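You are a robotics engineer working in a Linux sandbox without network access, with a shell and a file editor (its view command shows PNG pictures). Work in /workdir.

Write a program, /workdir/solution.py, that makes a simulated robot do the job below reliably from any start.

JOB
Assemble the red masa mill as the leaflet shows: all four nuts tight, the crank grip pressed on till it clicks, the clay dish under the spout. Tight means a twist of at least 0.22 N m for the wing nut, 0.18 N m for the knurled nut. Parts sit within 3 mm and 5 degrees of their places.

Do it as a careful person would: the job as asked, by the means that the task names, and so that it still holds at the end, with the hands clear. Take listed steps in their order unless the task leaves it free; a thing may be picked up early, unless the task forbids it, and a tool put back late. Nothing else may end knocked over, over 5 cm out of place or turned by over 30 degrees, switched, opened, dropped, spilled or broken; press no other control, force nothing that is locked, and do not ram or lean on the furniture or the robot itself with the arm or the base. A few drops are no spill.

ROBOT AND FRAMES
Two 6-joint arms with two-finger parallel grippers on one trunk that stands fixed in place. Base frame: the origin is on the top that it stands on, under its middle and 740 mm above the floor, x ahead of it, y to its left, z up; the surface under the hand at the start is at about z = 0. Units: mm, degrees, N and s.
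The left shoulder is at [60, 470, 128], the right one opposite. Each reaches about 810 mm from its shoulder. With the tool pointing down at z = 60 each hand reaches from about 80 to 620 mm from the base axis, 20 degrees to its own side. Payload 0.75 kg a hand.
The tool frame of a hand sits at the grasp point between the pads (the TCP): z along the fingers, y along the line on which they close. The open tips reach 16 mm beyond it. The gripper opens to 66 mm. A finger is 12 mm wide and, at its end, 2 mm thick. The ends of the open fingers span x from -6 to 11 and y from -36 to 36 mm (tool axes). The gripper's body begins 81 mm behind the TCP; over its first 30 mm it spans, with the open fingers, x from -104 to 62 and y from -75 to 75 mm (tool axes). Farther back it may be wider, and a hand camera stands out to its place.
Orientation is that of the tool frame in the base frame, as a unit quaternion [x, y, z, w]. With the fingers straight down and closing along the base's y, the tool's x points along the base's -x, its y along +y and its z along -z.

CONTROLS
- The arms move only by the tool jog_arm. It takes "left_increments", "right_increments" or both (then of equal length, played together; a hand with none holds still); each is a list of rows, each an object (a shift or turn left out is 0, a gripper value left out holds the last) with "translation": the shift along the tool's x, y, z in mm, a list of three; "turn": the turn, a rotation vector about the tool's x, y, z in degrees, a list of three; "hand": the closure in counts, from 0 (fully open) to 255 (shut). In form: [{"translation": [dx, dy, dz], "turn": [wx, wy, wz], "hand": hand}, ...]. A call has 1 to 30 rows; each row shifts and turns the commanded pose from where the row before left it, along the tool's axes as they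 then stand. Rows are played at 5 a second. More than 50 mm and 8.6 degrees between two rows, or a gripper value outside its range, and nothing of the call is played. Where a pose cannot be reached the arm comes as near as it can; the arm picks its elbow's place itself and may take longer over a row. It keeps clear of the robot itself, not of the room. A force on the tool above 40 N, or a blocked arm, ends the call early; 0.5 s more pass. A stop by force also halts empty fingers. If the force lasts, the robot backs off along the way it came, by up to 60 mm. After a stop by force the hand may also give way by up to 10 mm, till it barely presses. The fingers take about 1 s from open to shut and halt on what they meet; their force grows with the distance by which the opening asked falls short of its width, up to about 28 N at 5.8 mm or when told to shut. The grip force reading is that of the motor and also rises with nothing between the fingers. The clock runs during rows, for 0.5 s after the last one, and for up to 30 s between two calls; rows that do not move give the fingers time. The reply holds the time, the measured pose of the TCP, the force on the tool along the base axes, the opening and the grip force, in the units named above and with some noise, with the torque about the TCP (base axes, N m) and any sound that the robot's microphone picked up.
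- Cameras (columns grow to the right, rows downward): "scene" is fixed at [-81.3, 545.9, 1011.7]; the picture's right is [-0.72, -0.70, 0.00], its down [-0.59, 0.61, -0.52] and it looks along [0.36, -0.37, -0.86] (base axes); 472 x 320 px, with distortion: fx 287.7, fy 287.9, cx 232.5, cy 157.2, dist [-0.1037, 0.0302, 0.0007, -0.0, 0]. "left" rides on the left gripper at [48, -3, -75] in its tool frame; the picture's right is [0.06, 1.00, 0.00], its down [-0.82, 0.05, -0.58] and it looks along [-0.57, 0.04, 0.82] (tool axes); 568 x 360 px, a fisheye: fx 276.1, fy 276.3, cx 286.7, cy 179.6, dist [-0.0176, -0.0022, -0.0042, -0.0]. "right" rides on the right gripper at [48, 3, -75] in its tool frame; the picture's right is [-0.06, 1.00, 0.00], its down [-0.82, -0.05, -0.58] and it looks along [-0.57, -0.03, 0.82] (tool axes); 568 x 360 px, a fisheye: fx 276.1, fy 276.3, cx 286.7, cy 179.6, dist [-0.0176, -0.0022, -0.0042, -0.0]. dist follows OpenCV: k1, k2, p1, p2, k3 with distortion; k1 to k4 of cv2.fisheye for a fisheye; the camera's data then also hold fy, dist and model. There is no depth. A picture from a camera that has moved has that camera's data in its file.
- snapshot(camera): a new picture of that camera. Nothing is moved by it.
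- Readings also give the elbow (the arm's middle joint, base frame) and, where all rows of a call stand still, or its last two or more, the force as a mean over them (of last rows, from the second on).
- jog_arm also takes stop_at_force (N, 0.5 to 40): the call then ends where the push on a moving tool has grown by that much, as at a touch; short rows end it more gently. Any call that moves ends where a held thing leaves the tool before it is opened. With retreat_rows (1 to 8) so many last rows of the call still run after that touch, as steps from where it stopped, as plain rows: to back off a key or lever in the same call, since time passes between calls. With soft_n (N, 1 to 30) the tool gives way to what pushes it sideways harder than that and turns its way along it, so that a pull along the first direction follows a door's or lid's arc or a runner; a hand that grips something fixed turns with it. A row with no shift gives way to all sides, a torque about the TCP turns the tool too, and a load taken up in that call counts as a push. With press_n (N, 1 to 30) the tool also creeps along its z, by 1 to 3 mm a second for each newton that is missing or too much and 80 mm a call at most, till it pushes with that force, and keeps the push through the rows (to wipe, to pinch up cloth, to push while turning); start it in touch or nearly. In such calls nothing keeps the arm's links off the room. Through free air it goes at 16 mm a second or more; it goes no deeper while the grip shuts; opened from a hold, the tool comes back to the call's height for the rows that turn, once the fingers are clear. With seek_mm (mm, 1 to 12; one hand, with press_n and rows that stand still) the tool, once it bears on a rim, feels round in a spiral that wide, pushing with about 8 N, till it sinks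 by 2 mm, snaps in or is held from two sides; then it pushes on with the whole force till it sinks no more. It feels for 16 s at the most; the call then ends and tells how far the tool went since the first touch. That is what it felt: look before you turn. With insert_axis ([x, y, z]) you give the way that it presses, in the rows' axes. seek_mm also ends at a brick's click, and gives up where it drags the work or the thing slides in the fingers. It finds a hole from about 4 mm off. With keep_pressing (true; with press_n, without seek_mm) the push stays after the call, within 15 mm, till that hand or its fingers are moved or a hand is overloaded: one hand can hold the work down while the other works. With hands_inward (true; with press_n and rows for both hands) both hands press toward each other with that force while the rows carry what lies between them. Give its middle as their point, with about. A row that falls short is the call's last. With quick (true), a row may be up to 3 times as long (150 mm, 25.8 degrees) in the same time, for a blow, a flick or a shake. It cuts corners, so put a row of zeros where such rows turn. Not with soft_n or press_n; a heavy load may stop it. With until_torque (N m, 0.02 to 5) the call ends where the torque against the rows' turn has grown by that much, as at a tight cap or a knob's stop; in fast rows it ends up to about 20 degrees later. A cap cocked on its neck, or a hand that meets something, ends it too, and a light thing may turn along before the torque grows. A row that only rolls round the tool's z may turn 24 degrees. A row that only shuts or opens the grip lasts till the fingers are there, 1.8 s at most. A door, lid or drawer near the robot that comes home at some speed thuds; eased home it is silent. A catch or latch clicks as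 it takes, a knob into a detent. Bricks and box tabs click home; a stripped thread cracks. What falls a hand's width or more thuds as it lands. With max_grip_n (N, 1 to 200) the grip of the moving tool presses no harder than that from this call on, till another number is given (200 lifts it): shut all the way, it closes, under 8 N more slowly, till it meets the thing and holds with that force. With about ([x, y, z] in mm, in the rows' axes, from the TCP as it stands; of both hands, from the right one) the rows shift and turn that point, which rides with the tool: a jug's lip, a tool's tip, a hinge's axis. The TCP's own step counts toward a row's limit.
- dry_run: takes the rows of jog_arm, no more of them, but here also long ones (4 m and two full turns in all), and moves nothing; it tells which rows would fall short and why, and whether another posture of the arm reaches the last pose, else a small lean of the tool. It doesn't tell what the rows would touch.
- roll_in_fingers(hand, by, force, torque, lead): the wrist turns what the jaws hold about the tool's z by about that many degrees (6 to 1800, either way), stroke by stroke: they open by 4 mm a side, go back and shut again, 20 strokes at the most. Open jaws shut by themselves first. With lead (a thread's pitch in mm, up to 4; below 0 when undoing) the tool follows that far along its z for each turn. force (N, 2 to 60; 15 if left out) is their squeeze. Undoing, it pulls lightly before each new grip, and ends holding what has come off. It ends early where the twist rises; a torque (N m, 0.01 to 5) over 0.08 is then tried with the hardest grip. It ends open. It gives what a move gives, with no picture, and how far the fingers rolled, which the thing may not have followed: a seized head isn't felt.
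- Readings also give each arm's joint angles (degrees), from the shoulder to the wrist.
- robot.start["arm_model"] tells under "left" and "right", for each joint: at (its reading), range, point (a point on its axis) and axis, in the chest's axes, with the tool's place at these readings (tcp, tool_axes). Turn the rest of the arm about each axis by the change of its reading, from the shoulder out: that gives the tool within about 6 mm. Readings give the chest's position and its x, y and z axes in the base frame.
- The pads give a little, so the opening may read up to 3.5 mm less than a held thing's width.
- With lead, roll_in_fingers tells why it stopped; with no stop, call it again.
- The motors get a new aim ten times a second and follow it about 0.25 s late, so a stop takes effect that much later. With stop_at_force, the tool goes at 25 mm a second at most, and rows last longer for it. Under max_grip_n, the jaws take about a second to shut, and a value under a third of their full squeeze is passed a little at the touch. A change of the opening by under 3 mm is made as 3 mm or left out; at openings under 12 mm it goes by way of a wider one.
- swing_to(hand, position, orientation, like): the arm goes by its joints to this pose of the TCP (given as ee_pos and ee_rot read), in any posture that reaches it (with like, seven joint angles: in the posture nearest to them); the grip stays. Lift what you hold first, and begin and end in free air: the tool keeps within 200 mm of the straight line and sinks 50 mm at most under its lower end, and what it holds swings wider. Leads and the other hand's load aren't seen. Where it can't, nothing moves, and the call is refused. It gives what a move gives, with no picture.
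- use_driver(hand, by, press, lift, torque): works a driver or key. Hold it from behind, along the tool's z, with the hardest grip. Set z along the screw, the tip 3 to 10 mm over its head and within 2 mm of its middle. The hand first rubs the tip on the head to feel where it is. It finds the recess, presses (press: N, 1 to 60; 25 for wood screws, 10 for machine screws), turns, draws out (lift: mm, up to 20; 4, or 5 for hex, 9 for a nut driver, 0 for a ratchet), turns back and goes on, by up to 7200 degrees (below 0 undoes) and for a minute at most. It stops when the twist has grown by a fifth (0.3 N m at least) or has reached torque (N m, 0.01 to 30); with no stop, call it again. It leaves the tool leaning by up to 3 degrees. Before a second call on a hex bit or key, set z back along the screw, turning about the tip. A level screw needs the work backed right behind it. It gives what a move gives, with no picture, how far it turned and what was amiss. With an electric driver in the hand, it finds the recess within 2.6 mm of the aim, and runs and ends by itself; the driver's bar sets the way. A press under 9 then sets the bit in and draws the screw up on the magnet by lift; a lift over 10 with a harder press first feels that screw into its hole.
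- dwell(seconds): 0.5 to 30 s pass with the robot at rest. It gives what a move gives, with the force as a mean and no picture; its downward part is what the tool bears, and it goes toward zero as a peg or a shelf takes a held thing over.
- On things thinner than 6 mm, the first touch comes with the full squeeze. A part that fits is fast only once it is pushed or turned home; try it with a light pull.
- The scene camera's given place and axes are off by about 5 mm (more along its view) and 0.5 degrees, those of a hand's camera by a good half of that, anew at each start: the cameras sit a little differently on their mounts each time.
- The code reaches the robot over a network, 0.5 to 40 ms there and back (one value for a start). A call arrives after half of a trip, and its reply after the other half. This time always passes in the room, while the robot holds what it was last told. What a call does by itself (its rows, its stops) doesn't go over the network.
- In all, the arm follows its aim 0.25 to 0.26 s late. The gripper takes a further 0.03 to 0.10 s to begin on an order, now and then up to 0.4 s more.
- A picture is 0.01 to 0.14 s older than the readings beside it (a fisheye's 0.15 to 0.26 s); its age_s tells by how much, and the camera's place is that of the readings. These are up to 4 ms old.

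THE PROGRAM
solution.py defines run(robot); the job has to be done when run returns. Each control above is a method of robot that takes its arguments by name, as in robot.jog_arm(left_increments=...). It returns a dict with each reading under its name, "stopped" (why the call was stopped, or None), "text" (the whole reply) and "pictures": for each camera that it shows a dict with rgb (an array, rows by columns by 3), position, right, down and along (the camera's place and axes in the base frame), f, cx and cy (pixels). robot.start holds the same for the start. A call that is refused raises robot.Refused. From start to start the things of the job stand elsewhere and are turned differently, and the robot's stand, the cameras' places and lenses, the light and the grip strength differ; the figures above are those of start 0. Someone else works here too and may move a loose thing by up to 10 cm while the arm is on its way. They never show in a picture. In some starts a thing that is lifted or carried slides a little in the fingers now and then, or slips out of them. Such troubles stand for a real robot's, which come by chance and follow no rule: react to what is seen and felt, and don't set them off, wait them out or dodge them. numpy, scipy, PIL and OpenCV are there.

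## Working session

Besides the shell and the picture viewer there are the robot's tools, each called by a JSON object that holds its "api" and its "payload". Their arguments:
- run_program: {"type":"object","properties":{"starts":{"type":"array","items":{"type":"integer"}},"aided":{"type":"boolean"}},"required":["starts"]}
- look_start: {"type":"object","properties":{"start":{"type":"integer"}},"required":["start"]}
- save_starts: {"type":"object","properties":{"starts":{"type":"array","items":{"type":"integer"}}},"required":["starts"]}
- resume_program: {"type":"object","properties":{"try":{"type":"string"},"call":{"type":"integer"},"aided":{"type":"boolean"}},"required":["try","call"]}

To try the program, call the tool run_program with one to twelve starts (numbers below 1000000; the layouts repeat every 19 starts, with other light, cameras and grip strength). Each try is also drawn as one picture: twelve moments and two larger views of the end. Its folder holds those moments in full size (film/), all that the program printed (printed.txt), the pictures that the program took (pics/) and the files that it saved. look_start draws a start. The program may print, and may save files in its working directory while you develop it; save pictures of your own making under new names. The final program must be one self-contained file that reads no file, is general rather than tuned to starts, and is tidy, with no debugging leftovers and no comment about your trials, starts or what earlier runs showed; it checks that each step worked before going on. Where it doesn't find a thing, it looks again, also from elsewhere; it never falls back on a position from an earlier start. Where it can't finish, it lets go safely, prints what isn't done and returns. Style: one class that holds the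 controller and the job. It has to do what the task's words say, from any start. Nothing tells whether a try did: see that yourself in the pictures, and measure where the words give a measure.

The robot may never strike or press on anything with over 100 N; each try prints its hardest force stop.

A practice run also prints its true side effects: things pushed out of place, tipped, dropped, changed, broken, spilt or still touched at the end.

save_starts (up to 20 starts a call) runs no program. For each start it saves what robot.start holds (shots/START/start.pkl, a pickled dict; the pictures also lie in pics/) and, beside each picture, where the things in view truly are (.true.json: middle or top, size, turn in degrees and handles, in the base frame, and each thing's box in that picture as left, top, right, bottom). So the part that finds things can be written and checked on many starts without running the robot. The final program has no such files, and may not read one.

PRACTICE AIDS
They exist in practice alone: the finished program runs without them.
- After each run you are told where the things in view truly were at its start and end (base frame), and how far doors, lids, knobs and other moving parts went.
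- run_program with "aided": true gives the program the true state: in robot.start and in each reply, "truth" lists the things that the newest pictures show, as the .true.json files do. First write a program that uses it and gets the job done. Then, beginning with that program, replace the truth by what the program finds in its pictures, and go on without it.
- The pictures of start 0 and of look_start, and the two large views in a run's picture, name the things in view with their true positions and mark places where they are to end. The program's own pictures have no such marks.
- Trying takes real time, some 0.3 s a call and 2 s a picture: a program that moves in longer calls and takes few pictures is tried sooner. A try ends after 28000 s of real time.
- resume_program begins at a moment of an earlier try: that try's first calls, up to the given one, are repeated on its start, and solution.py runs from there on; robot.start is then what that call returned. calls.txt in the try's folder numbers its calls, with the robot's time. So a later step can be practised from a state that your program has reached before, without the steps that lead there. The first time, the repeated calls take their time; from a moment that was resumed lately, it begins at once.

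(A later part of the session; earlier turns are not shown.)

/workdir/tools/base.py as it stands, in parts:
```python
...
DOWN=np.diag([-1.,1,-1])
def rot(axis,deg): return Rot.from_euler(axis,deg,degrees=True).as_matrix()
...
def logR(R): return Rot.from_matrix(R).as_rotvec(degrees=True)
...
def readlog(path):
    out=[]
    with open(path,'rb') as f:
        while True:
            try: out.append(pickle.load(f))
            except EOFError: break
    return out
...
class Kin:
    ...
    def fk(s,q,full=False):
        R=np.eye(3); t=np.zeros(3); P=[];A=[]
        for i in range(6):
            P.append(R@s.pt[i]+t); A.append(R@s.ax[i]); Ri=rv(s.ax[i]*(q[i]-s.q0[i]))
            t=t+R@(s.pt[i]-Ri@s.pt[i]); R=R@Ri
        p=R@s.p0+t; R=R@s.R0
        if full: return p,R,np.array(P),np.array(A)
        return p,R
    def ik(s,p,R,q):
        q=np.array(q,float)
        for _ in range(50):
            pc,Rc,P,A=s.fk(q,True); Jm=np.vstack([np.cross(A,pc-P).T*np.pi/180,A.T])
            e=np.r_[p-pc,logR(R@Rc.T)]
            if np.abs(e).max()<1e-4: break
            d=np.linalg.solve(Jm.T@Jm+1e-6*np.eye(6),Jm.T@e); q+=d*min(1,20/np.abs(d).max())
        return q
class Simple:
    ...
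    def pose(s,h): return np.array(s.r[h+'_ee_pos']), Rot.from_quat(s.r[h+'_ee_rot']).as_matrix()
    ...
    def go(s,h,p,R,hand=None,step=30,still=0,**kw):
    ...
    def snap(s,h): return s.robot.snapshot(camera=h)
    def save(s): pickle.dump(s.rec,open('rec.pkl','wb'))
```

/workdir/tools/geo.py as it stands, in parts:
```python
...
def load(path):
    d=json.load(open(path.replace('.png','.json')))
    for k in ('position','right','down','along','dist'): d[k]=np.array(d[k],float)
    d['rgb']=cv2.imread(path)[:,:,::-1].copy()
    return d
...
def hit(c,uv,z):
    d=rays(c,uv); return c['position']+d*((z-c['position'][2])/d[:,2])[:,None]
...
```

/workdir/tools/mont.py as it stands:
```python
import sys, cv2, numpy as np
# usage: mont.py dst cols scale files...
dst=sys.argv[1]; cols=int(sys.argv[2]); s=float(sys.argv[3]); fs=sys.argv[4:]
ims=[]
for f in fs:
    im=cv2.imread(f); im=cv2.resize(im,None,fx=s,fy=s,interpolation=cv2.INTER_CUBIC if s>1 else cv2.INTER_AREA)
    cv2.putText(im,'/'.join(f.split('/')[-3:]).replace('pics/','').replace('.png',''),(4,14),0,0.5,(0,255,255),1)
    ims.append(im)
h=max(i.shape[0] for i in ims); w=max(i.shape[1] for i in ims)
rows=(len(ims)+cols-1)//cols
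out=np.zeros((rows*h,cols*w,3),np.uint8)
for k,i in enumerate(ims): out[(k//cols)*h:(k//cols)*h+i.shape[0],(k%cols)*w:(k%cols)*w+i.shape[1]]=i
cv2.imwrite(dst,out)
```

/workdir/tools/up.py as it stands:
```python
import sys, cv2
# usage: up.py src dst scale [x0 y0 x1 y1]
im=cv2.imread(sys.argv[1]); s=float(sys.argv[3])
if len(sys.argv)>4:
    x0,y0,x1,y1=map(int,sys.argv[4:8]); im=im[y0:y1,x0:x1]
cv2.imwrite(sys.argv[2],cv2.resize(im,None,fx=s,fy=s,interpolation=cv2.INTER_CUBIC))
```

View /workdir/v/a.png

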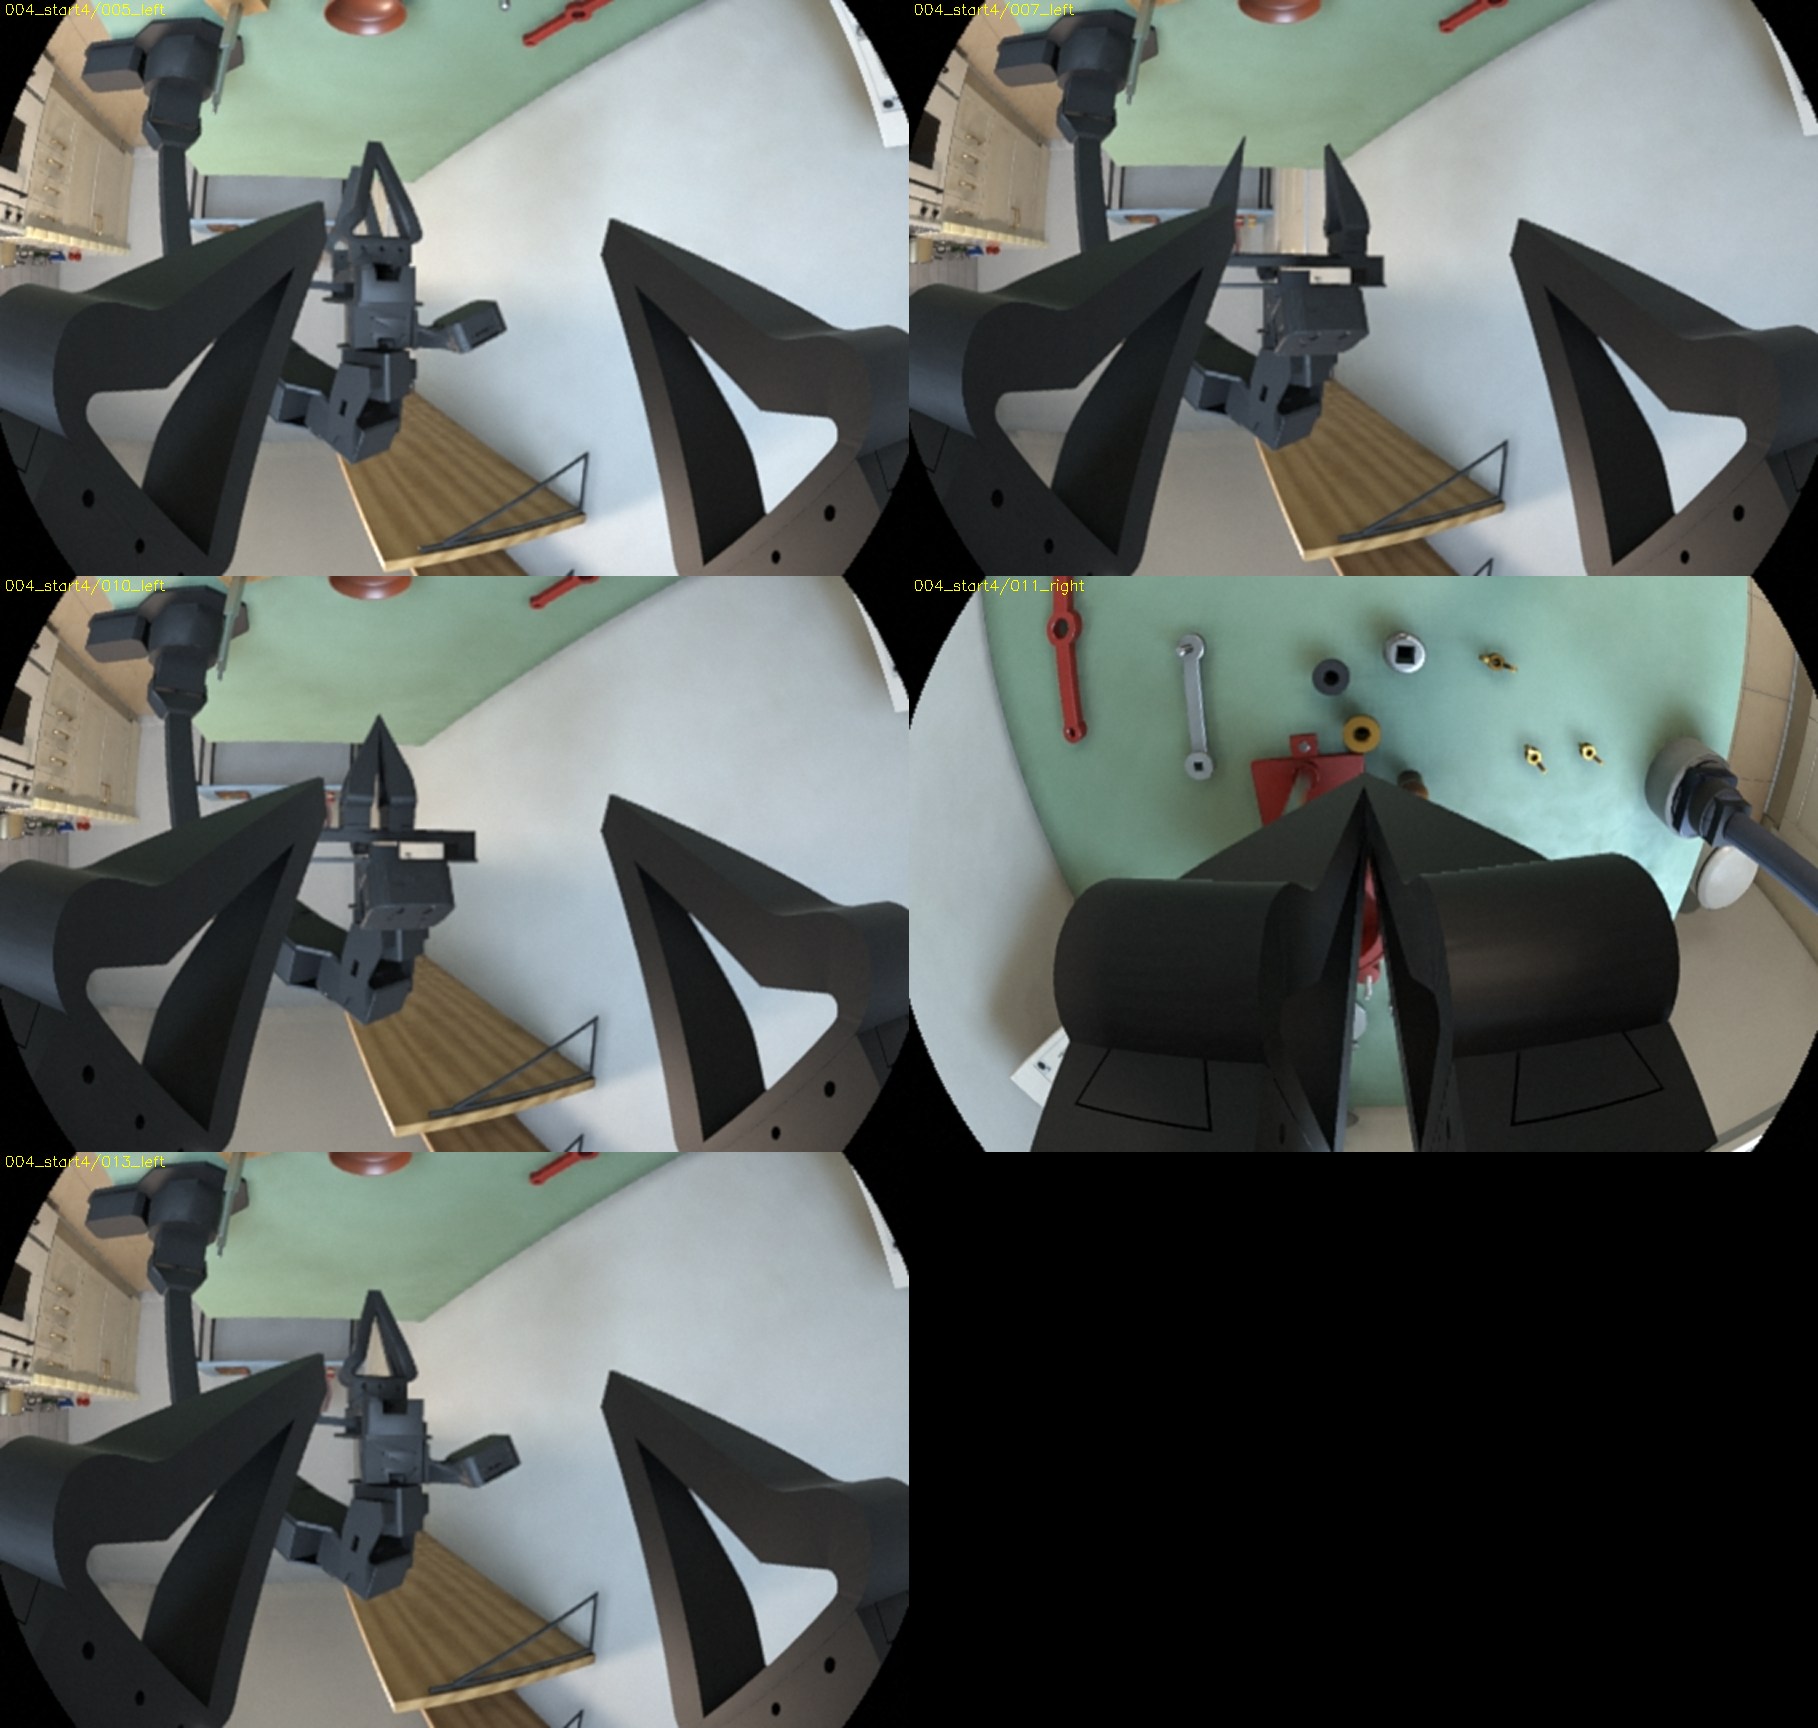

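View /workdir/v/b.png

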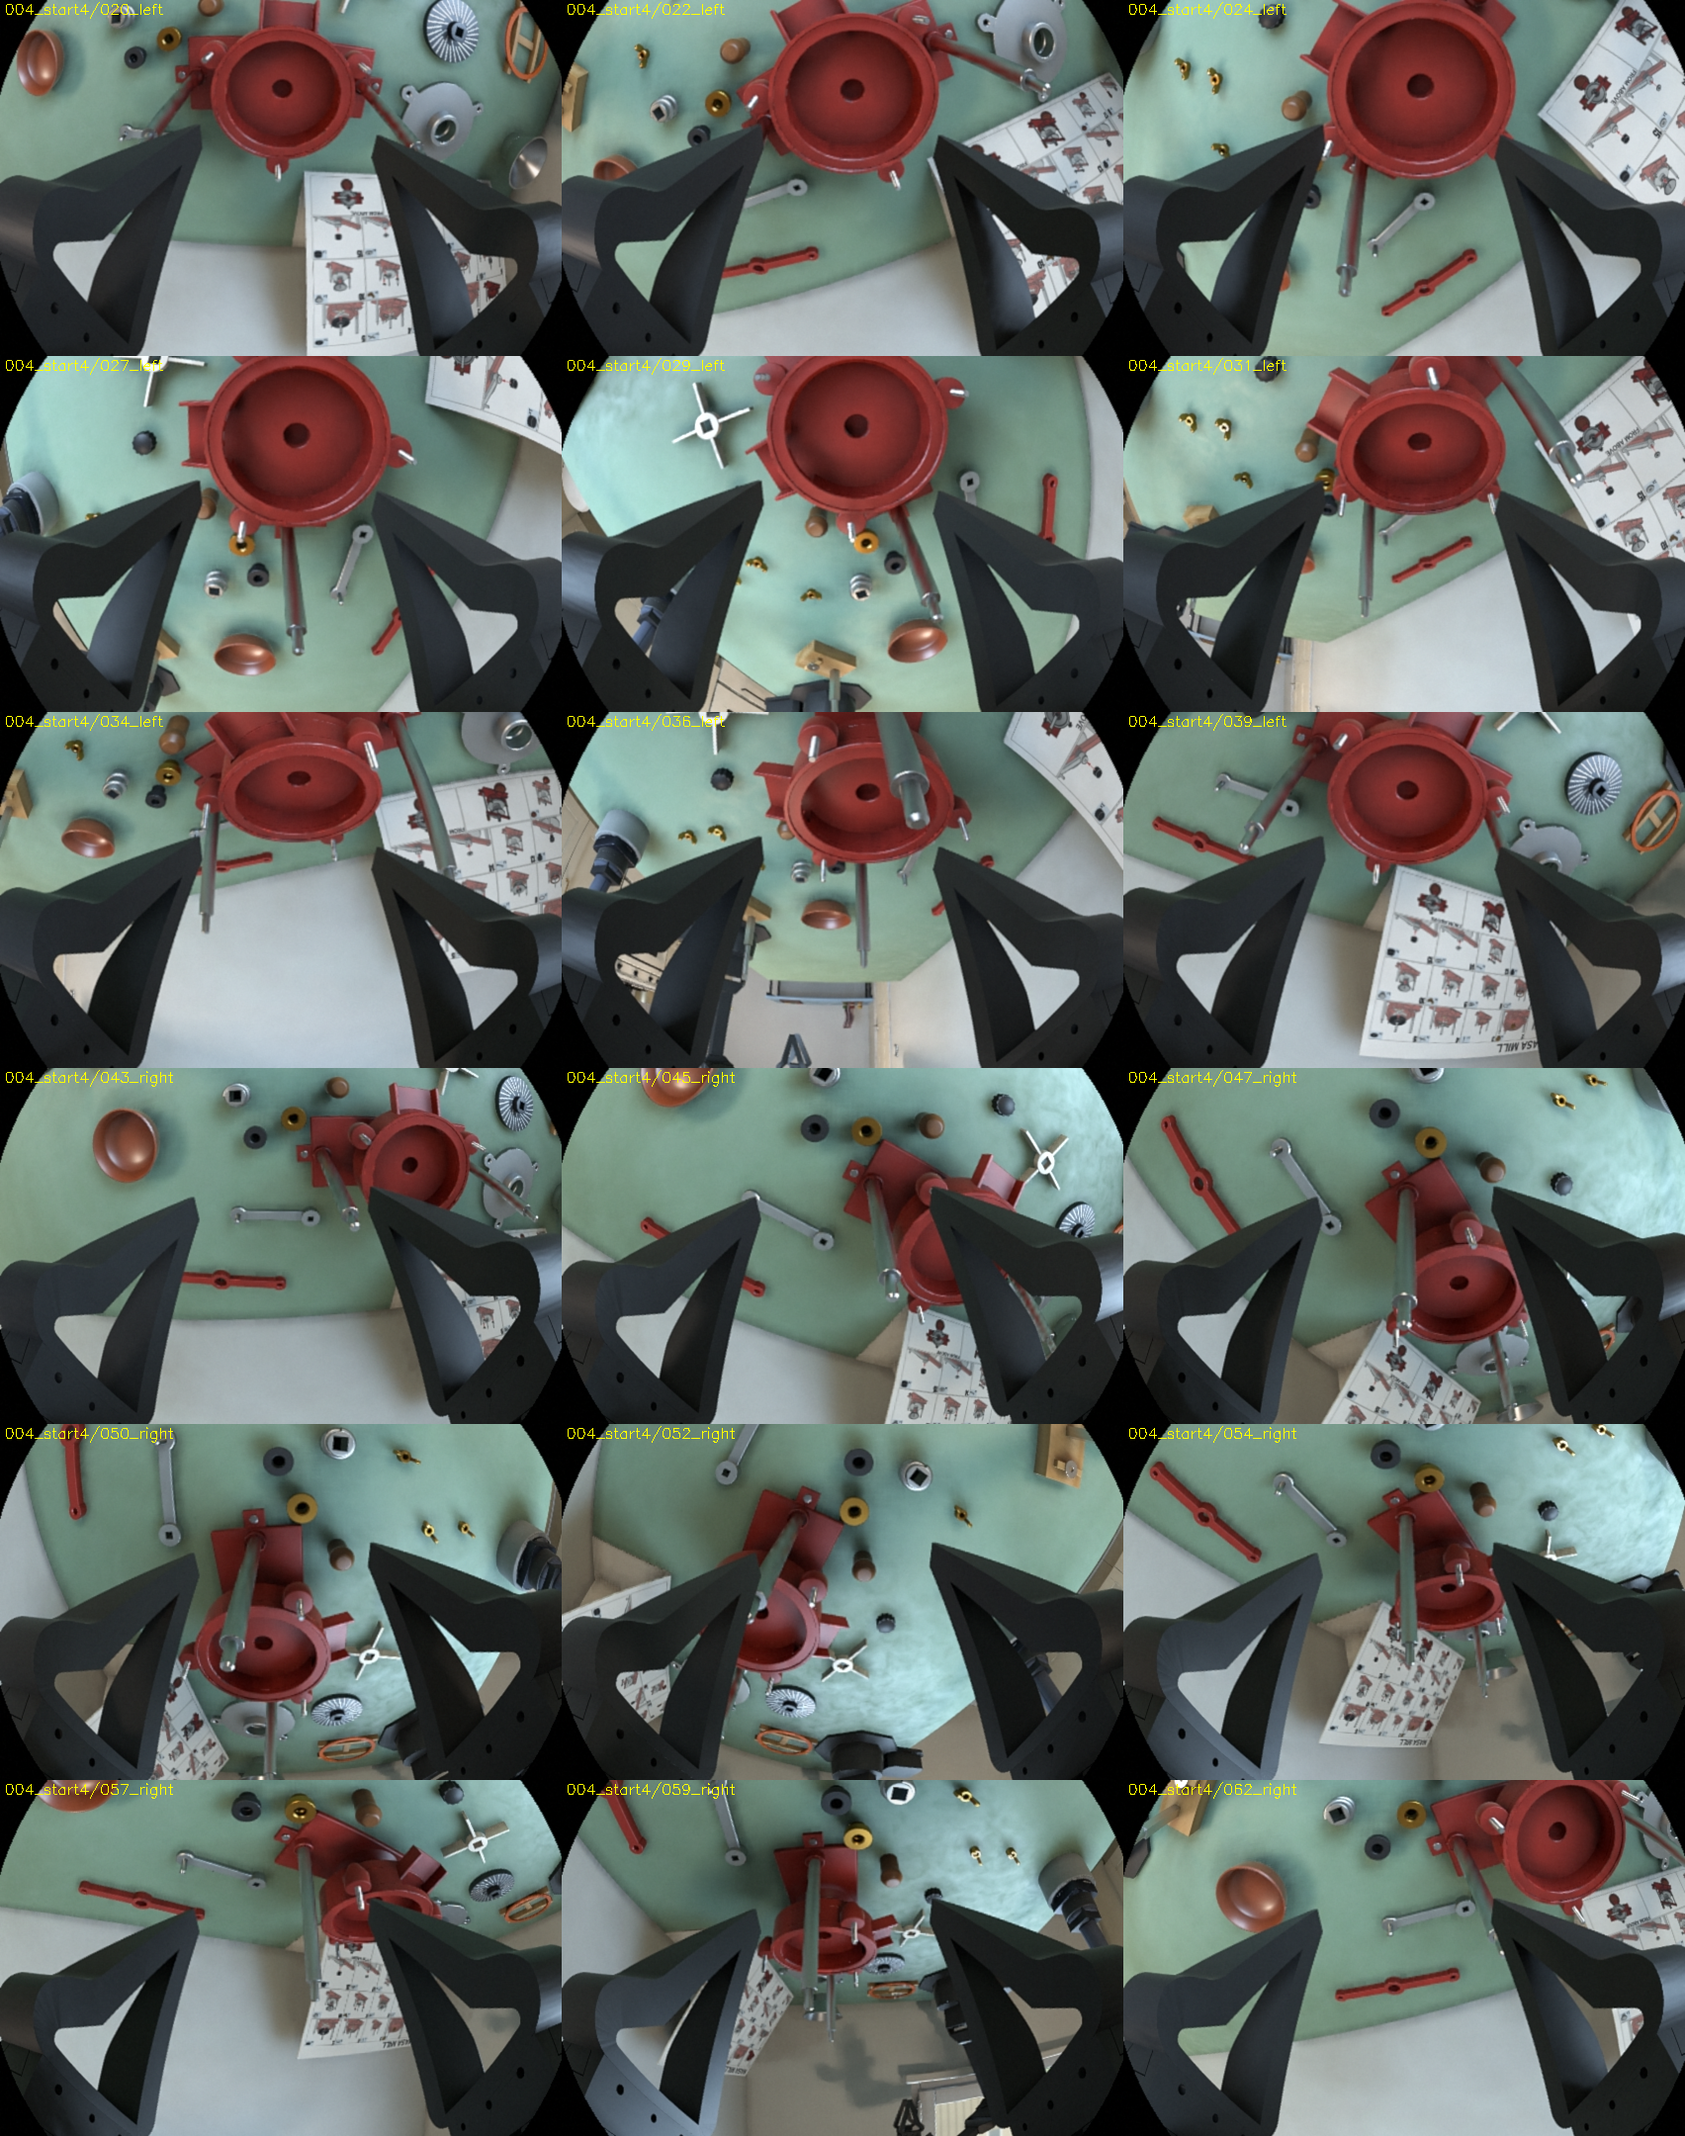

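```bash
cd /workdir; python3 - <<'E'
import sys; sys.path.insert(0,'tools')
from base import *
from geo import *
np.set_printoptions(precision=2,suppress=True,linewidth=200)
L=readlog('runs/004_start4/log.pkl'); rec=pickle.load(open('runs/004_start4/rec.pkl','rb'))
K={h:Kin(L[0][2],h) for h in ('left','right')}
last={h:K[h].q0 for h in K}
for h,p,R,(pm,Rm),q,F,T,st in rec:
    pf,Rf=K[h].fk(q); qc=K[h].ik(p,R,q)
    print(h[0],'fkerr',pf-pm,logR(Rf@Rm.T),'| q',q,'| q-qc',q-qc,'dir',np.sign(q-last[h]).astype(int),'perr',pm-p); last[h]=q
print([l[2]['text'][:300] for l in L if l[0]=='jog_arm'][-4])
# mill hole in every start
for s in range(19):
    c=load(f'shots/{s}/pics/000_left.png'); im=c['rgb'].astype(float)
    red=((im[...,0]>1.8*im[...,1])&(im[...,0]>25)).astype(np.uint8)
    dt=cv2.distanceTransform(cv2.morphologyEx(red,cv2.MORPH_CLOSE,np.ones((9,9))),cv2.DIST_L2,5)
    y,x=np.unravel_index(dt.argmax(),dt.shape); print(s,hit(c,[x,y],70)[0])
E
python3 tools/up.py runs/004_start4/pics/005_left.png v/a1.png 5 150 70 340 300;python3 tools/up.py runs/004_start4/pics/007_left.png v/a2.png 5 150 70 340 300; python3 tools/mont.py v/a.png 2 0.8 v/a1.png v/a2.png
```

```text
l fkerr [ 0.16 -0.05 -0.19] [-0.    0.    0.01] | q [ 42.6  -2.   73.2   0.1 109.4  42.6] | q-qc [ 0.1   1.26 -0.82  0.06  0.13  0.14] dir [-1 -1  1  1  1 -1] perr [ 3.3 -4.2 -3. ]
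r fkerr [ 0.04 -0.12  0.51] [ 0.05 -0.06 -0.06] | q [ 52.7  20.8  46.4   0.  112.6  52.6] | q-qc [ 0.35 -0.51  0.01 -0.04  0.27  0.28] dir [-1  1 -1 -1  1 -1] perr [-3.6 -0.3  3.4]
l fkerr [-0.17 -0.16 -0.2 ] [-0.04 -0.04  0.02] | q [ 44.4 -18.1  95.2  29.   50.1 -33.4] | q-qc [-0.05  0.39 -0.08 -0.28  0.33  0.01] dir [ 1 -1  1  1 -1 -1] perr [ 1.6 -0.3 -3.2]
r fkerr [ 0.13 -0.26  0.04] [ 0.   -0.02  0.02] | q [ 52.4  21.1  46.6   0.2 112.3 -37.1] | q-qc [ 0.05 -0.21  0.2   0.23 -0.04  0.6 ] dir [-1  1  1  1 -1 -1] perr [-1.5  0.3  0.6]
r fkerr [-0.06  0.16 -0.13] [-0.01  0.08  0.02] | q [ 52.4  21.1  46.8  -0.1 112.1 -37.7] | q-qc [ 0.05 -0.21  0.4  -0.07 -0.24  0.  ] dir [ 0  0  1 -1 -1 -1] perr [-0.3 -0.4 -0.2]
r fkerr [ 0.18 -0.28 -0.21] [-0.01 -0.04 -0.07] | q [ 52.3  21.1  46.9   0.1 112.1  51.9] | q-qc [-0.05 -0.21  0.51  0.06 -0.23 -0.42] dir [-1  0  1  1  0  1] perr [-0.4 -0.3 -0.6]
r fkerr [ 0.4  -0.12 -0.3 ] [-0.01 -0.04 -0.05] | q [ 52.3  21.1  47.    0.1 112.   52. ] | q-qc [-0.05 -0.21  0.61  0.06 -0.33 -0.32] dir [ 0  0  1  0 -1  1] perr [-0.5 -0.3 -1. ]
l fkerr [ 0.03 -0.   -0.39] [ 0.02 -0.05 -0.09] | q [ 42.4  -4.   74.5   0.2 108.7  42.1] | q-qc [-0.1  -0.74  0.48  0.16 -0.57 -0.36] dir [-1  1 -1 -1  1  1] perr [-1.1  1.   2.2]
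r fkerr [ 0.16 -0.21  0.21] [ 0.01  0.01 -0.03] | q [ 37.6 -12.8  90.6   0.4 102.7  37.9] | q-qc [-0.09  1.14 -0.61  0.37 -0.08  0.25] dir [-1 -1  1  1 -1 -1] perr [ 3.4  4.  -2.7]
l fkerr [ 0.02 -0.06 -0.52] [ 0.   -0.    0.01] | q [ 53.5  40.4  14.2   0.1 124.6  53.4] | q-qc [-1.45 -2.37  0.    0.05  1.55 -1.53] dir [ 1  1 -1 -1  1  1] perr [-8.4 33.3  7. ]
l fkerr [ 0.03  0.15 -0.12] [ 0.09 -0.01  0.04] | q [ 52.1  31.7  41.3  -0.2 108.8  21.9] | q-qc [ -1.21 -17.36  33.71  -0.23 -14.59  -1.38] dir [-1 -1  1 -1 -1 -1] perr [-9.38 30.9  -6.58]
l fkerr [0.03 0.14 0.02] [ 0.05  0.04 -0.05] | q [ 51.   31.2  46.1   0.  104.4  -9. ] | q-qc [ -1.42 -11.98  23.1    0.    -9.45  -1.38] dir [-1 -1  1  1 -1 -1] perr [-8.7  31.21 -7.32]
l fkerr [-0.05 -0.14  0.1 ] [-0.02 -0.07 -0.09] | q [ 50.3  31.1  45.3  -0.1 104.5 -39.7] | q-qc [ -1.5  -14.61  27.17  -0.07 -11.69  -1.44] dir [-1 -1 -1 -1  1 -1] perr [-8.9  32.9  -2.52]
l fkerr [-0.15 -0.03  0.68] [-0.1   0.01  0.02] | q [ 50.   31.   43.3   0.1 105.3 -70.1] | q-qc [ -1.41 -21.2   37.81   0.14 -17.02  -1.43] dir [-1 -1 -1  1  1 -1] perr [-12.5   34.61   7.88]
l fkerr [-0.04  0.21 -0.13] [-0.03 -0.04 -0.12] | q [ 46.1  -4.5  99.6   6.8  61.8 -15.8] | q-qc [-2.94 -5.28  5.96  1.54  0.67 -3.25] dir [-1 -1  1  1 -1  1] perr [-8.46 34.59 -0.24]
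l fkerr [-0.24  0.05  0.04] [ 0.04  0.01 -0.  ] | q [ 66.9  -9.9 111.6 -25.9  52.1  47.9] | q-qc [-0.98 -6.43  6.12  0.53 -0.11 -1.52] dir [ 1 -1  1 -1 -1  1] perr [-7.68 33.47  4.22]
l fkerr [-0.05 -0.27  0.22] [-0.06 -0.08 -0.06] | q [ 30.5   0.8  95.4  27.7  69.3 -66.5] | q-qc [-3.85 -6.13  6.39  1.35  1.01 -4.34] dir [-1  1 -1  1  1 -1] perr [-12.1   37.04   7.89]
l fkerr [-0.06 -0.39  0.14] [-0.09 -0.04 -0.01] | q [ 60.5  26.8  48.3 -10.2 102.6  77.8] | q-qc [ -0.81 -14.79  24.5    0.47 -10.13   0.83] dir [ 1  1 -1 -1  1  1] perr [-11.14  36.02   8.26]
l fkerr [ 0.08 -0.02 -0.07] [ 0.03  0.11 -0.05] | q [ 24.7 -26.1  94.2   0.5 111.6  24.9] | q-qc [-7.56 -4.03  1.88  0.47  1.81 -7.32] dir [-1 -1  1  1  1 -1] perr [-8.2 34.6  5.8]
r fkerr [ 0.47 -0.16 -0.09] [ 0.02 -0.03 -0.02] | q [ 55.7  39.9  14.6   0.2 124.9  55.9] | q-qc [-4.23 -6.23 -0.    0.16  5.6  -4.  ] dir [ 1  1 -1 -1  1  1] perr [ -25.8 -114.3    9.2]
r fkerr [-0.18  0.15  0.  ] [0.01 0.03 0.05] | q [ 54.2  31.2  42.9   0.3 107.7  24.4] | q-qc [ -4.31 -23.5   40.     0.28 -14.75  -4.07] dir [-1 -1  1  1 -1 -1] perr [ -24.98 -109.7   -10.28]
r fkerr [-0.12  0.28 -0.4 ] [ 0.   -0.   -0.05] | q [ 53.3  30.6  47.7   0.  103.5  -6.6] | q-qc [ -4.4  -23.31  40.    -0.   -14.94  -4.25] dir [-1 -1  1 -1 -1 -1] perr [ -25.1  -110.71   -9.72]
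r fkerr [ 0.06 -0.02  0.48] [-0.01  0.01  0.02] | q [ 52.5  30.5  47.1   0.  103.5 -37.4] | q-qc [ -4.63 -23.78  40.     0.02 -15.17  -4.48] dir [-1 -1 -1  0  0 -1] perr [ -25.1  -111.9    -6.72]
r fkerr [-0.05  0.06 -0.18] [-0.02  0.03 -0.07] | q [ 52.1  30.6  44.3  -0.1 104.8 -68. ] | q-qc [ -4.64 -25.24  40.    -0.06 -15.08  -4.67] dir [-1  1 -1 -1  1 -1] perr [ -26.9  -114.41    7.28]
r fkerr [0.46 0.06 0.55] [-0.04  0.01 -0.04] | q [ 49.2  -4.7 100.2   5.6  61.  -12.5] | q-qc [ -7.64 -19.61  25.36   4.13  -4.35  -8.98] dir [-1 -1  1  1 -1  1] perr [ -23.36 -113.09   -2.54]
r fkerr [-0.19  0.21 -0.16] [ 0.   -0.02  0.08] | q [ 70.6  -9.  111.3 -27.7  53.2  52.3] | q-qc [ -1.92 -21.32  25.98  -0.59  -4.98   0.31] dir [ 1 -1  1 -1 -1  1] perr [ -24.68 -112.77    1.22]
r fkerr [ 0.27 -0.04  0.11] [ 0.03  0.07 -0.05] | q [ 33.2  -0.8  98.   27.4  67.1 -64. ] | q-qc [-10.64 -19.09  24.99   4.64  -1.48 -13.18] dir [-1  1 -1  1  1 -1] perr [ -28.9  -116.64    4.99]
r fkerr [-0.27 -0.19 -0.32] [-0.01 -0.02  0.09] | q [ 62.5  27.2  48.  -10.2 103.   79.8] | q-qc [ -2.97 -25.74  40.    -0.5  -14.96  -1.55] dir [ 1  1 -1 -1  1  1] perr [ -25.24 -116.22    6.96]
r fkerr [0.06 0.02 0.09] [ 0.08 -0.18  0.01] | q [ 15.  -27.2 101.7   0.8 105.4  15.5] | q-qc [-22.69 -13.26  10.49   0.77   2.62 -22.15] dir [-1 -1  1  1  1 -1] perr [ -22.4 -114.3    2.5]
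time_s: 59.0
left_ee_pos: [240.0, 386.6, 335.3]
left_ee_rot: [-0.002, 1.0, -0.004, -0.002]
left_force: [1.6, -0.7, 0.3]
left_mean force: [1.06, -0.78, 0.61]
left_wrist_torque: [-0.01, -0.05, -0.02]
left_width: 66.1
left_grasp_force: 0.1
left_joint angles: [24.4, -26.4, 0.0, 94.5, 0.5, 111.9, 24.7]
l
0 [389.56  87.64  70.  ]
1 [410.23  89.86  70.  ]
2 [396.35  91.34  70.  ]
3 [384.11 129.2   70.  ]
4 [368.9  112.21  70.  ]
5 [408.64 104.38  70.  ]
6 [391.37 100.32  70.  ]
7 [389.52 108.72  70.  ]
8 [370.    99.82  70.  ]
9 [359.05 126.35  70.  ]
10 [364.05 141.11  70.  ]
11 [373.93  95.32  70.  ]
12 [401.77  94.34  70.  ]
13 [369.77 113.67  70.  ]
14 [384.28 105.16  70.  ]
15 [378.97 109.77  70.  ]
16 [379.48  83.91  70.  ]
17 [385.46  88.09  70.  ]
18 [390.81  95.21  70.  ]
```

View /workdir/v/a.png

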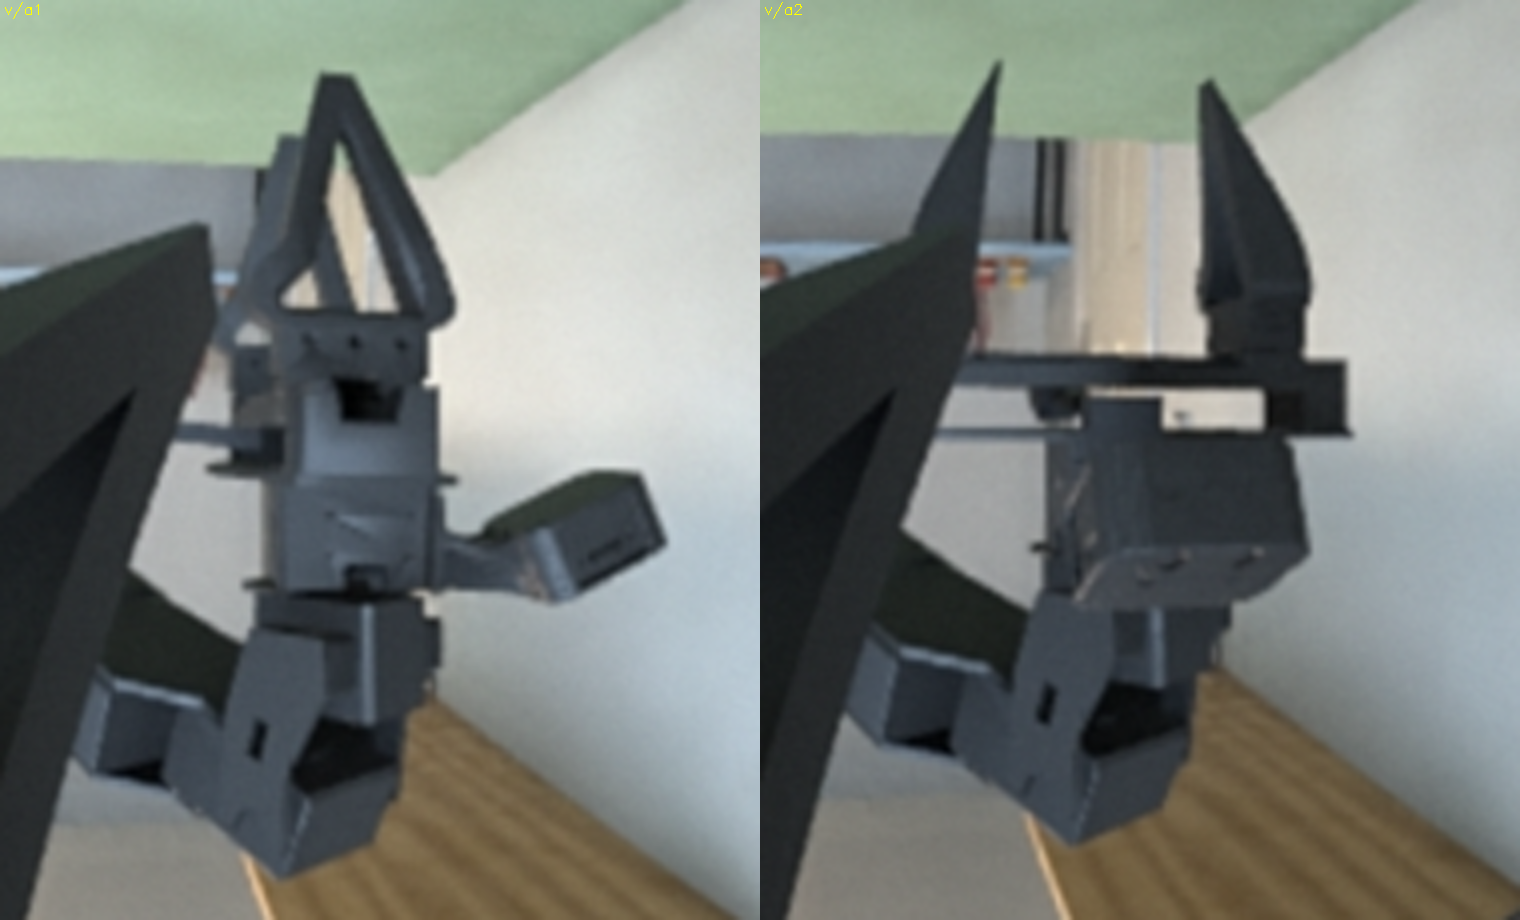

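```bash
cd /workdir
cat >> tools/base.py <<'E'
def reach(s,h,p,R):
    w=np.array(p)-R[:,2]*199.8-np.array([60,470 if h=='left' else -470,128]); return np.linalg.norm(w)
def natural(h,p): return np.degrees(np.arctan2(p[1]-(470 if h=='left' else -470),p[0]-60))
def look(target,dist,az,tilt,d=(-0.3,0,0.954)):
    R=rot('z',az)@rot('y',-tilt)@DOWN
    return np.array(target)-R@(np.array([48,0,-75.])+np.array(d)*dist),R
E
cat > solution.py <<'E'
import sys; sys.path.insert(0,'/workdir/tools')
from base import *
def run(robot):
    s=Simple(robot)
    def view(h,name,t,dist,az,tilt,d=(-0.3,0,0.954)):
        p,R=look(t,dist,az,tilt,d)
        if reach(s,h,p,R)>595: print('skip',name,az,tilt,reach(s,h,p,R)); return
        s.go(h,p,R,still=3); s.snap(h); print(s.robot.n,name,p.round(),az,tilt,s.pose(h)[0])
    def up(h,z=260):
        p,R=s.cmd[h]; p=p.copy(); sh=np.array([60,470 if h=='left' else -470])
        p[2]=z
        while reach(s,h,p,R)>590: p[:2]+=(sh-p[:2])*0.02
        s.go(h,p,R)
    s.go('left',[250,350,300],DOWN)
    h='right'
    view(h,'survey',[250,-100,0],330,0,0)
    view(h,'nut',[226,-111,10],130,20,0); view(h,'nut',[187,-24,10],130,40,0);
    view(h,'nut',[187,-24,10],120,40,30,(-0.2,0,.98)); view(h,'nut',[226,-111,10],120,72,30,(-0.2,0,.98)); view(h,'nut',[226,-111,10],120,0,30,(-0.2,0,.98))
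    view(h,'worm',[304,-121,25],140,10,0); view(h,'worm',[304,-121,25],135,10,35,(-0.2,0,.98))
    view(h,'nylon',[363,-104,15],140,40,0); view(h,'nylon',[363,-104,15],135,80,35,(-0.2,0,.98))
    up(h)
    view(h,'crank',[490,-90,15],160,60,15); view(h,'crank',[490,-130,15],140,60,40,(-0.2,0,.98)); view(h,'crank',[490,-110,15],170,10,35,(-0.2,0,.98))
    view(h,'bridge',[616,-201,7],220,10,15); view(h,'bridge',[616,-201,7],150,10,35); view(h,'bridge',[603,-300,7],140,10,30); view(h,'bridge',[630,-100,7],140,30,40)
    view(h,'dish',[340,-288,19],200,0,0);  view(h,'dish',[380,-288,19],200,-30,30)
    up(h,300)
    view(h,'spindle',[166,-300,189],140,60,0); view(h,'spindle',[166,-300,189],150,120,30); view(h,'spindle',[166,-300,189],150,30,30)
    up(h,300)
    s.go(h,[300,-330,300],rot('z',30)@DOWN)
    s.go(h,[300,-380,250],rot('z',120)@DOWN)
    view(h,'spindle',[166,-300,100],230,150,15,(-0.45,0,.9)); view(h,'spindle',[166,-300,60],190,150,15,(-0.45,0,.9))
    up(h,300)
    s.go(h,[300,-330,300],rot('z',30)@DOWN)
    h='left'
    view(h,'wiper',[247,170,9],180,-40,0); view(h,'wiper',[247,170,9],150,-60,30,(-0.2,0,.98))
    view(h,'plate',[284,328,12],180,-30,0); view(h,'plate',[284,328,12],150,-30,30,(-0.2,0,.98))
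    view(h,'gasket',[243,505,16],220,0,0); view(h,'gasket',[243,505,16],170,-80,25,(-0.2,0,.98))
    up(h)
    view(h,'upper',[452,352,15],240,-15,0); view(h,'upper',[452,352,15],190,-15,35,(-0.2,0,.98));view(h,'upper',[452,352,25],140,-15,10)
    view(h,'hopper',[456,579,35],240,0,0); view(h,'hopper',[456,579,35],200,10,35,(-0.2,0,.98))
    up(h)
    s.go(h,[260,250,260],rot('z',-40)@DOWN)
    view(h,'knurl',[258,62,10],140,-60,10); view(h,'knurl',[258,62,10],135,-70,35,(-0.2,0,.98)); view(h,'grip',[290,-5,25],150,-70,35,(-0.2,0,.98))
    up(h)
    M=[372,112,70]
    for a in ((300,0,5),(260,-45,0),(260,-90,0),(260,0,20),(260,-30,35),(300,20,20),(280,-45,20)):
        view(h,'mill',M,*a)
    s.go(h,[250,200,260],rot('z',0)@rot('y',-30)@DOWN)
    view(h,'mill',[372,112,60],250,0,45,(-0.3,0,.95))
    s.save()
E
```

```text
(no output)
```

{"api": "run_program", "payload": {"starts": [4]}}

```text
start 4: the program ran to its end; ended at 138 s after 105 calls; force stops 1, the hardest at 46 N; side effects: none; picture: runs/005_start4/film.png
truly, at the start (base frame, mm): bronze bush middle [342.0, -54.0, 11.0], turned -79.0 degrees; mill spindle middle [166.0, -300.0, 98.0], turned -64.0 degrees; masa wiper middle [247.0, 170.0, 9.0], turned -13.0 degrees; grinding plate middle [284.0, 328.0, 12.0], turned -93.0 degrees; corn hopper middle [456.0, 579.0, 35.0], turned -81.0 degrees; feed worm middle [304.0, -121.0, 17.0], turned -96.0 degrees; ring gasket middle [243.0, 505.0, 16.0], turned -89.0 degrees; upper plate middle [452.0, 352.0, 15.0], turned -90.0 degrees; bearing bridge middle [616.0, -201.0, 7.0], turned -98.0 degrees; nylon bush middle [363.0, -104.0, 12.0], turned -92.0 degrees; mill crank middle [490.0, -90.0, 15.0], turned -96.0 degrees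; crank washer middle [144.0, -256.0, 39.0], turned -64.0 degrees; clay dish middle [340.0, -288.0, 19.0], turned -94.0 degrees; wing nut middle [187.0, -24.0, 10.0], turned -51.0 degrees; wing nut middle [130.0, -29.0, 10.0], turned -34.0 degrees; wing nut middle [226.0, -111.0, 10.0], turned -18.0 degrees
truly, at the end (base frame, mm): bronze bush middle [342.0, -54.0, 11.0], turned -79.0 degrees; mill spindle middle [166.0, -300.0, 98.0], turned -64.0 degrees; masa wiper middle [247.0, 170.0, 9.0], turned -13.0 degrees; grinding plate middle [284.0, 328.0, 12.0], turned -93.0 degrees; corn hopper middle [456.0, 579.0, 35.0], turned -81.0 degrees; feed worm middle [304.0, -121.0, 17.0], turned -96.0 degrees; ring gasket middle [243.0, 505.0, 16.0], turned -89.0 degrees; upper plate middle [452.0, 352.0, 15.0], turned -90.0 degrees; bearing bridge middle [616.0, -201.0, 7.0], turned -98.0 degrees; nylon bush middle [363.0, -104.0, 12.0], turned -92.0 degrees; mill crank middle [490.0, -90.0, 15.0], turned -96.0 degrees; crank washer middle [144.0, -256.0, 39.0], turned -64.0 degrees; clay dish middle [340.0, -288.0, 19.0], turned -94.0 degrees; wing nut middle [187.0, -24.0, 10.0], turned -51.0 degrees; wing nut middle [130.0, -29.0, 10.0], turned -34.0 degrees; wing nut middle [158.0, -55.0, 10.0], turned -21.0 degrees

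17 worm [ 289. -124.   84.] 10 35 [ 299.3 -116.    69.2]
STOP right [ 367.59626666 -100.14327434   73.56      ] stopped in row 8 (right hand): the arm was blocked; the commanded pose is now the measured one
19 nylon [ 368. -100.   74.] 40 0 [366.9 -97.1  51.2]
21 nylon [ 360. -119.   74.] 80 35 [ 359.  -118.7   67.4]
24 crank [ 480. -107.   90.] 60 15 [ 479.  -107.7   96.7]
26 crank [ 478. -151.   76.] 60 40 [ 475.  -150.4   65. ]
28 crank [ 450. -117.   98.] 10 35 [ 448.5 -119.7  103.5]
30 bridge [ 564. -210.  133.] 10 15 [ 561.6 -209.8  138.8]
32 bridge [ 580. -207.   65.] 10 35 [ 579.6 -207.8   48.1]
34 bridge [ 579. -304.   61.] 10 30 [ 576.6 -302.4   45.8]
36 bridge [ 601. -117.   56.] 30 40 [ 601.8 -117.2   61.7]
38 dish [ 328. -288.  135.] 0 0 [ 329.4 -287.8  131.8]
40 dish [ 321. -254.  113.] -30 30 [ 321.7 -252.   120.1]
43 spindle [ 169. -295.  248.] 60 0 [ 171.3 -295.   247.1]
45 spindle [ 182. -327.  249.] 120 30 [ 179.6 -329.5  253.7]
47 spindle [ 139. -316.  249.] 30 30 [ 145.7 -319.4  252.7]
52 spindle [ 242. -344.  213.] 150 15 [ 256.6 -312.8  210. ]
54 spindle [ 219. -331.  143.] 150 15 [ 228.6 -307.6  141.6]
58 wiper [242. 174. 106.] -40 0 [242.6 177.8 105.8]
60 wiper [237. 188.  80.] -60 30 [236.7 188.1  74.1]
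62 plate [279. 331. 109.] -30 0 [275.3 331.  107. ]
64 plate [266. 338.  83.] -30 30 [265.2 338.5  81.1]
66 gasket [225. 505. 151.] 0 0 [222.  502.2 147. ]
68 gasket [238. 531. 105.] -80 25 [236.5 527.9 101.8]
71 upper [429. 358. 169.] -15 0 [425.9 359.5 166.8]
73 upper [398. 366. 112.] -15 35 [398.8 367.4 104.8]
75 upper [448. 353.  84.] -15 10 [444.9 352.5  80.7]
77 hopper [432. 579. 189.] 0 0 [429.6 577.3 183.7]
79 hopper [394. 568. 139.] 10 35 [393.3 567.7 130.8]
83 knurl [256.  66.  69.] -60 10 [255.9  68.8  66.5]
85 knurl [253.  77.  69.] -70 35 [252.9  77.9  57.6]
STOP left [280.91841895  19.95143885  94.30332304] stopped in row 4 (left hand): the force on the tool passed its limit at 46 N (the readings are from after the stop); the commanded pose is now the measured one
87 grip [281.  20.  94.] -70 35 [259.5  64.6  71.6]
90 mill [312. 112. 277.] 0 5 [309.9 113.8 280.4]
92 mill [351. 133. 243.] -45 0 [349.8 134.  247.4]
94 mill [372. 142. 243.] -90 0 [371.2 143.8 245.5]
96 mill [285. 112. 222.] 0 20 [285.7 109.4 216.7]
98 mill [265. 174. 195.] -30 35 [264.9 174.5 190.5]
100 mill [267.  74. 254.] 20 20 [264.5  75.8 256.2]
102 mill [302. 182. 238.] -45 20 [302.8 181.1 232.3]
105 mill [238. 112. 156.] 0 45 [245.2 173.7 231.1]
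```

```bash
cd /workdir; head -12 runs/005_start4/printed.txt; F=($(ls runs/005_start4/pics/*.png | grep -v 000_)); python3 - ${F[@]} <<'E'
import sys,cv2,numpy as np
fs=sys.argv[1:]
def m(fs,dst,cols):
    ims=[]
    for f in fs:
        im=cv2.imread(f)[0:250,104:464].copy(); cv2.putText(im,f.split('/')[-1][:3],(4,14),0,0.5,(0,255,255),1); ims.append(im)
    while len(ims)%cols: ims.append(ims[0]*0)
    cv2.imwrite(dst,np.vstack([np.hstack(ims[i:i+cols]) for i in range(0,len(ims),cols)]))
m(fs[:25],'v/a.png',5); m(fs[25:],'v/b.png',5)
E
```

```text
3 survey [ 199. -100.  240.] 0 0 [200.5 -97.4 232.3]
5 nut [ 234. -108.   59.] 20 0 [ 234.5 -106.7   65.3]
7 nut [194. -18.  59.] 40 0 [195.2 -21.6  62.5]
9 nut [187. -24.  59.] 40 30 [193.1 -22.5  46.9]
11 nut [ 226. -111.   59.] 72 30 [ 230.1 -107.8   59.8]
13 nut [ 225. -111.   59.] 0 30 [ 231.  -107.6   70.6]
15 worm [ 310. -120.   84.] 10 0 [ 317.4 -113.6   74.9]
17 worm [ 289. -124.   84.] 10 35 [ 299.3 -116.    69.2]
STOP right [ 367.59626666 -100.14327434   73.56      ] stopped in row 8 (right hand): the arm was blocked; the commanded pose is now the measured one
19 nylon [ 368. -100.   74.] 40 0 [366.9 -97.1  51.2]
21 nylon [ 360. -119.   74.] 80 35 [ 359.  -118.7   67.4]
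24 crank [ 480. -107.   90.] 60 15 [ 479.  -107.7   96.7]
```

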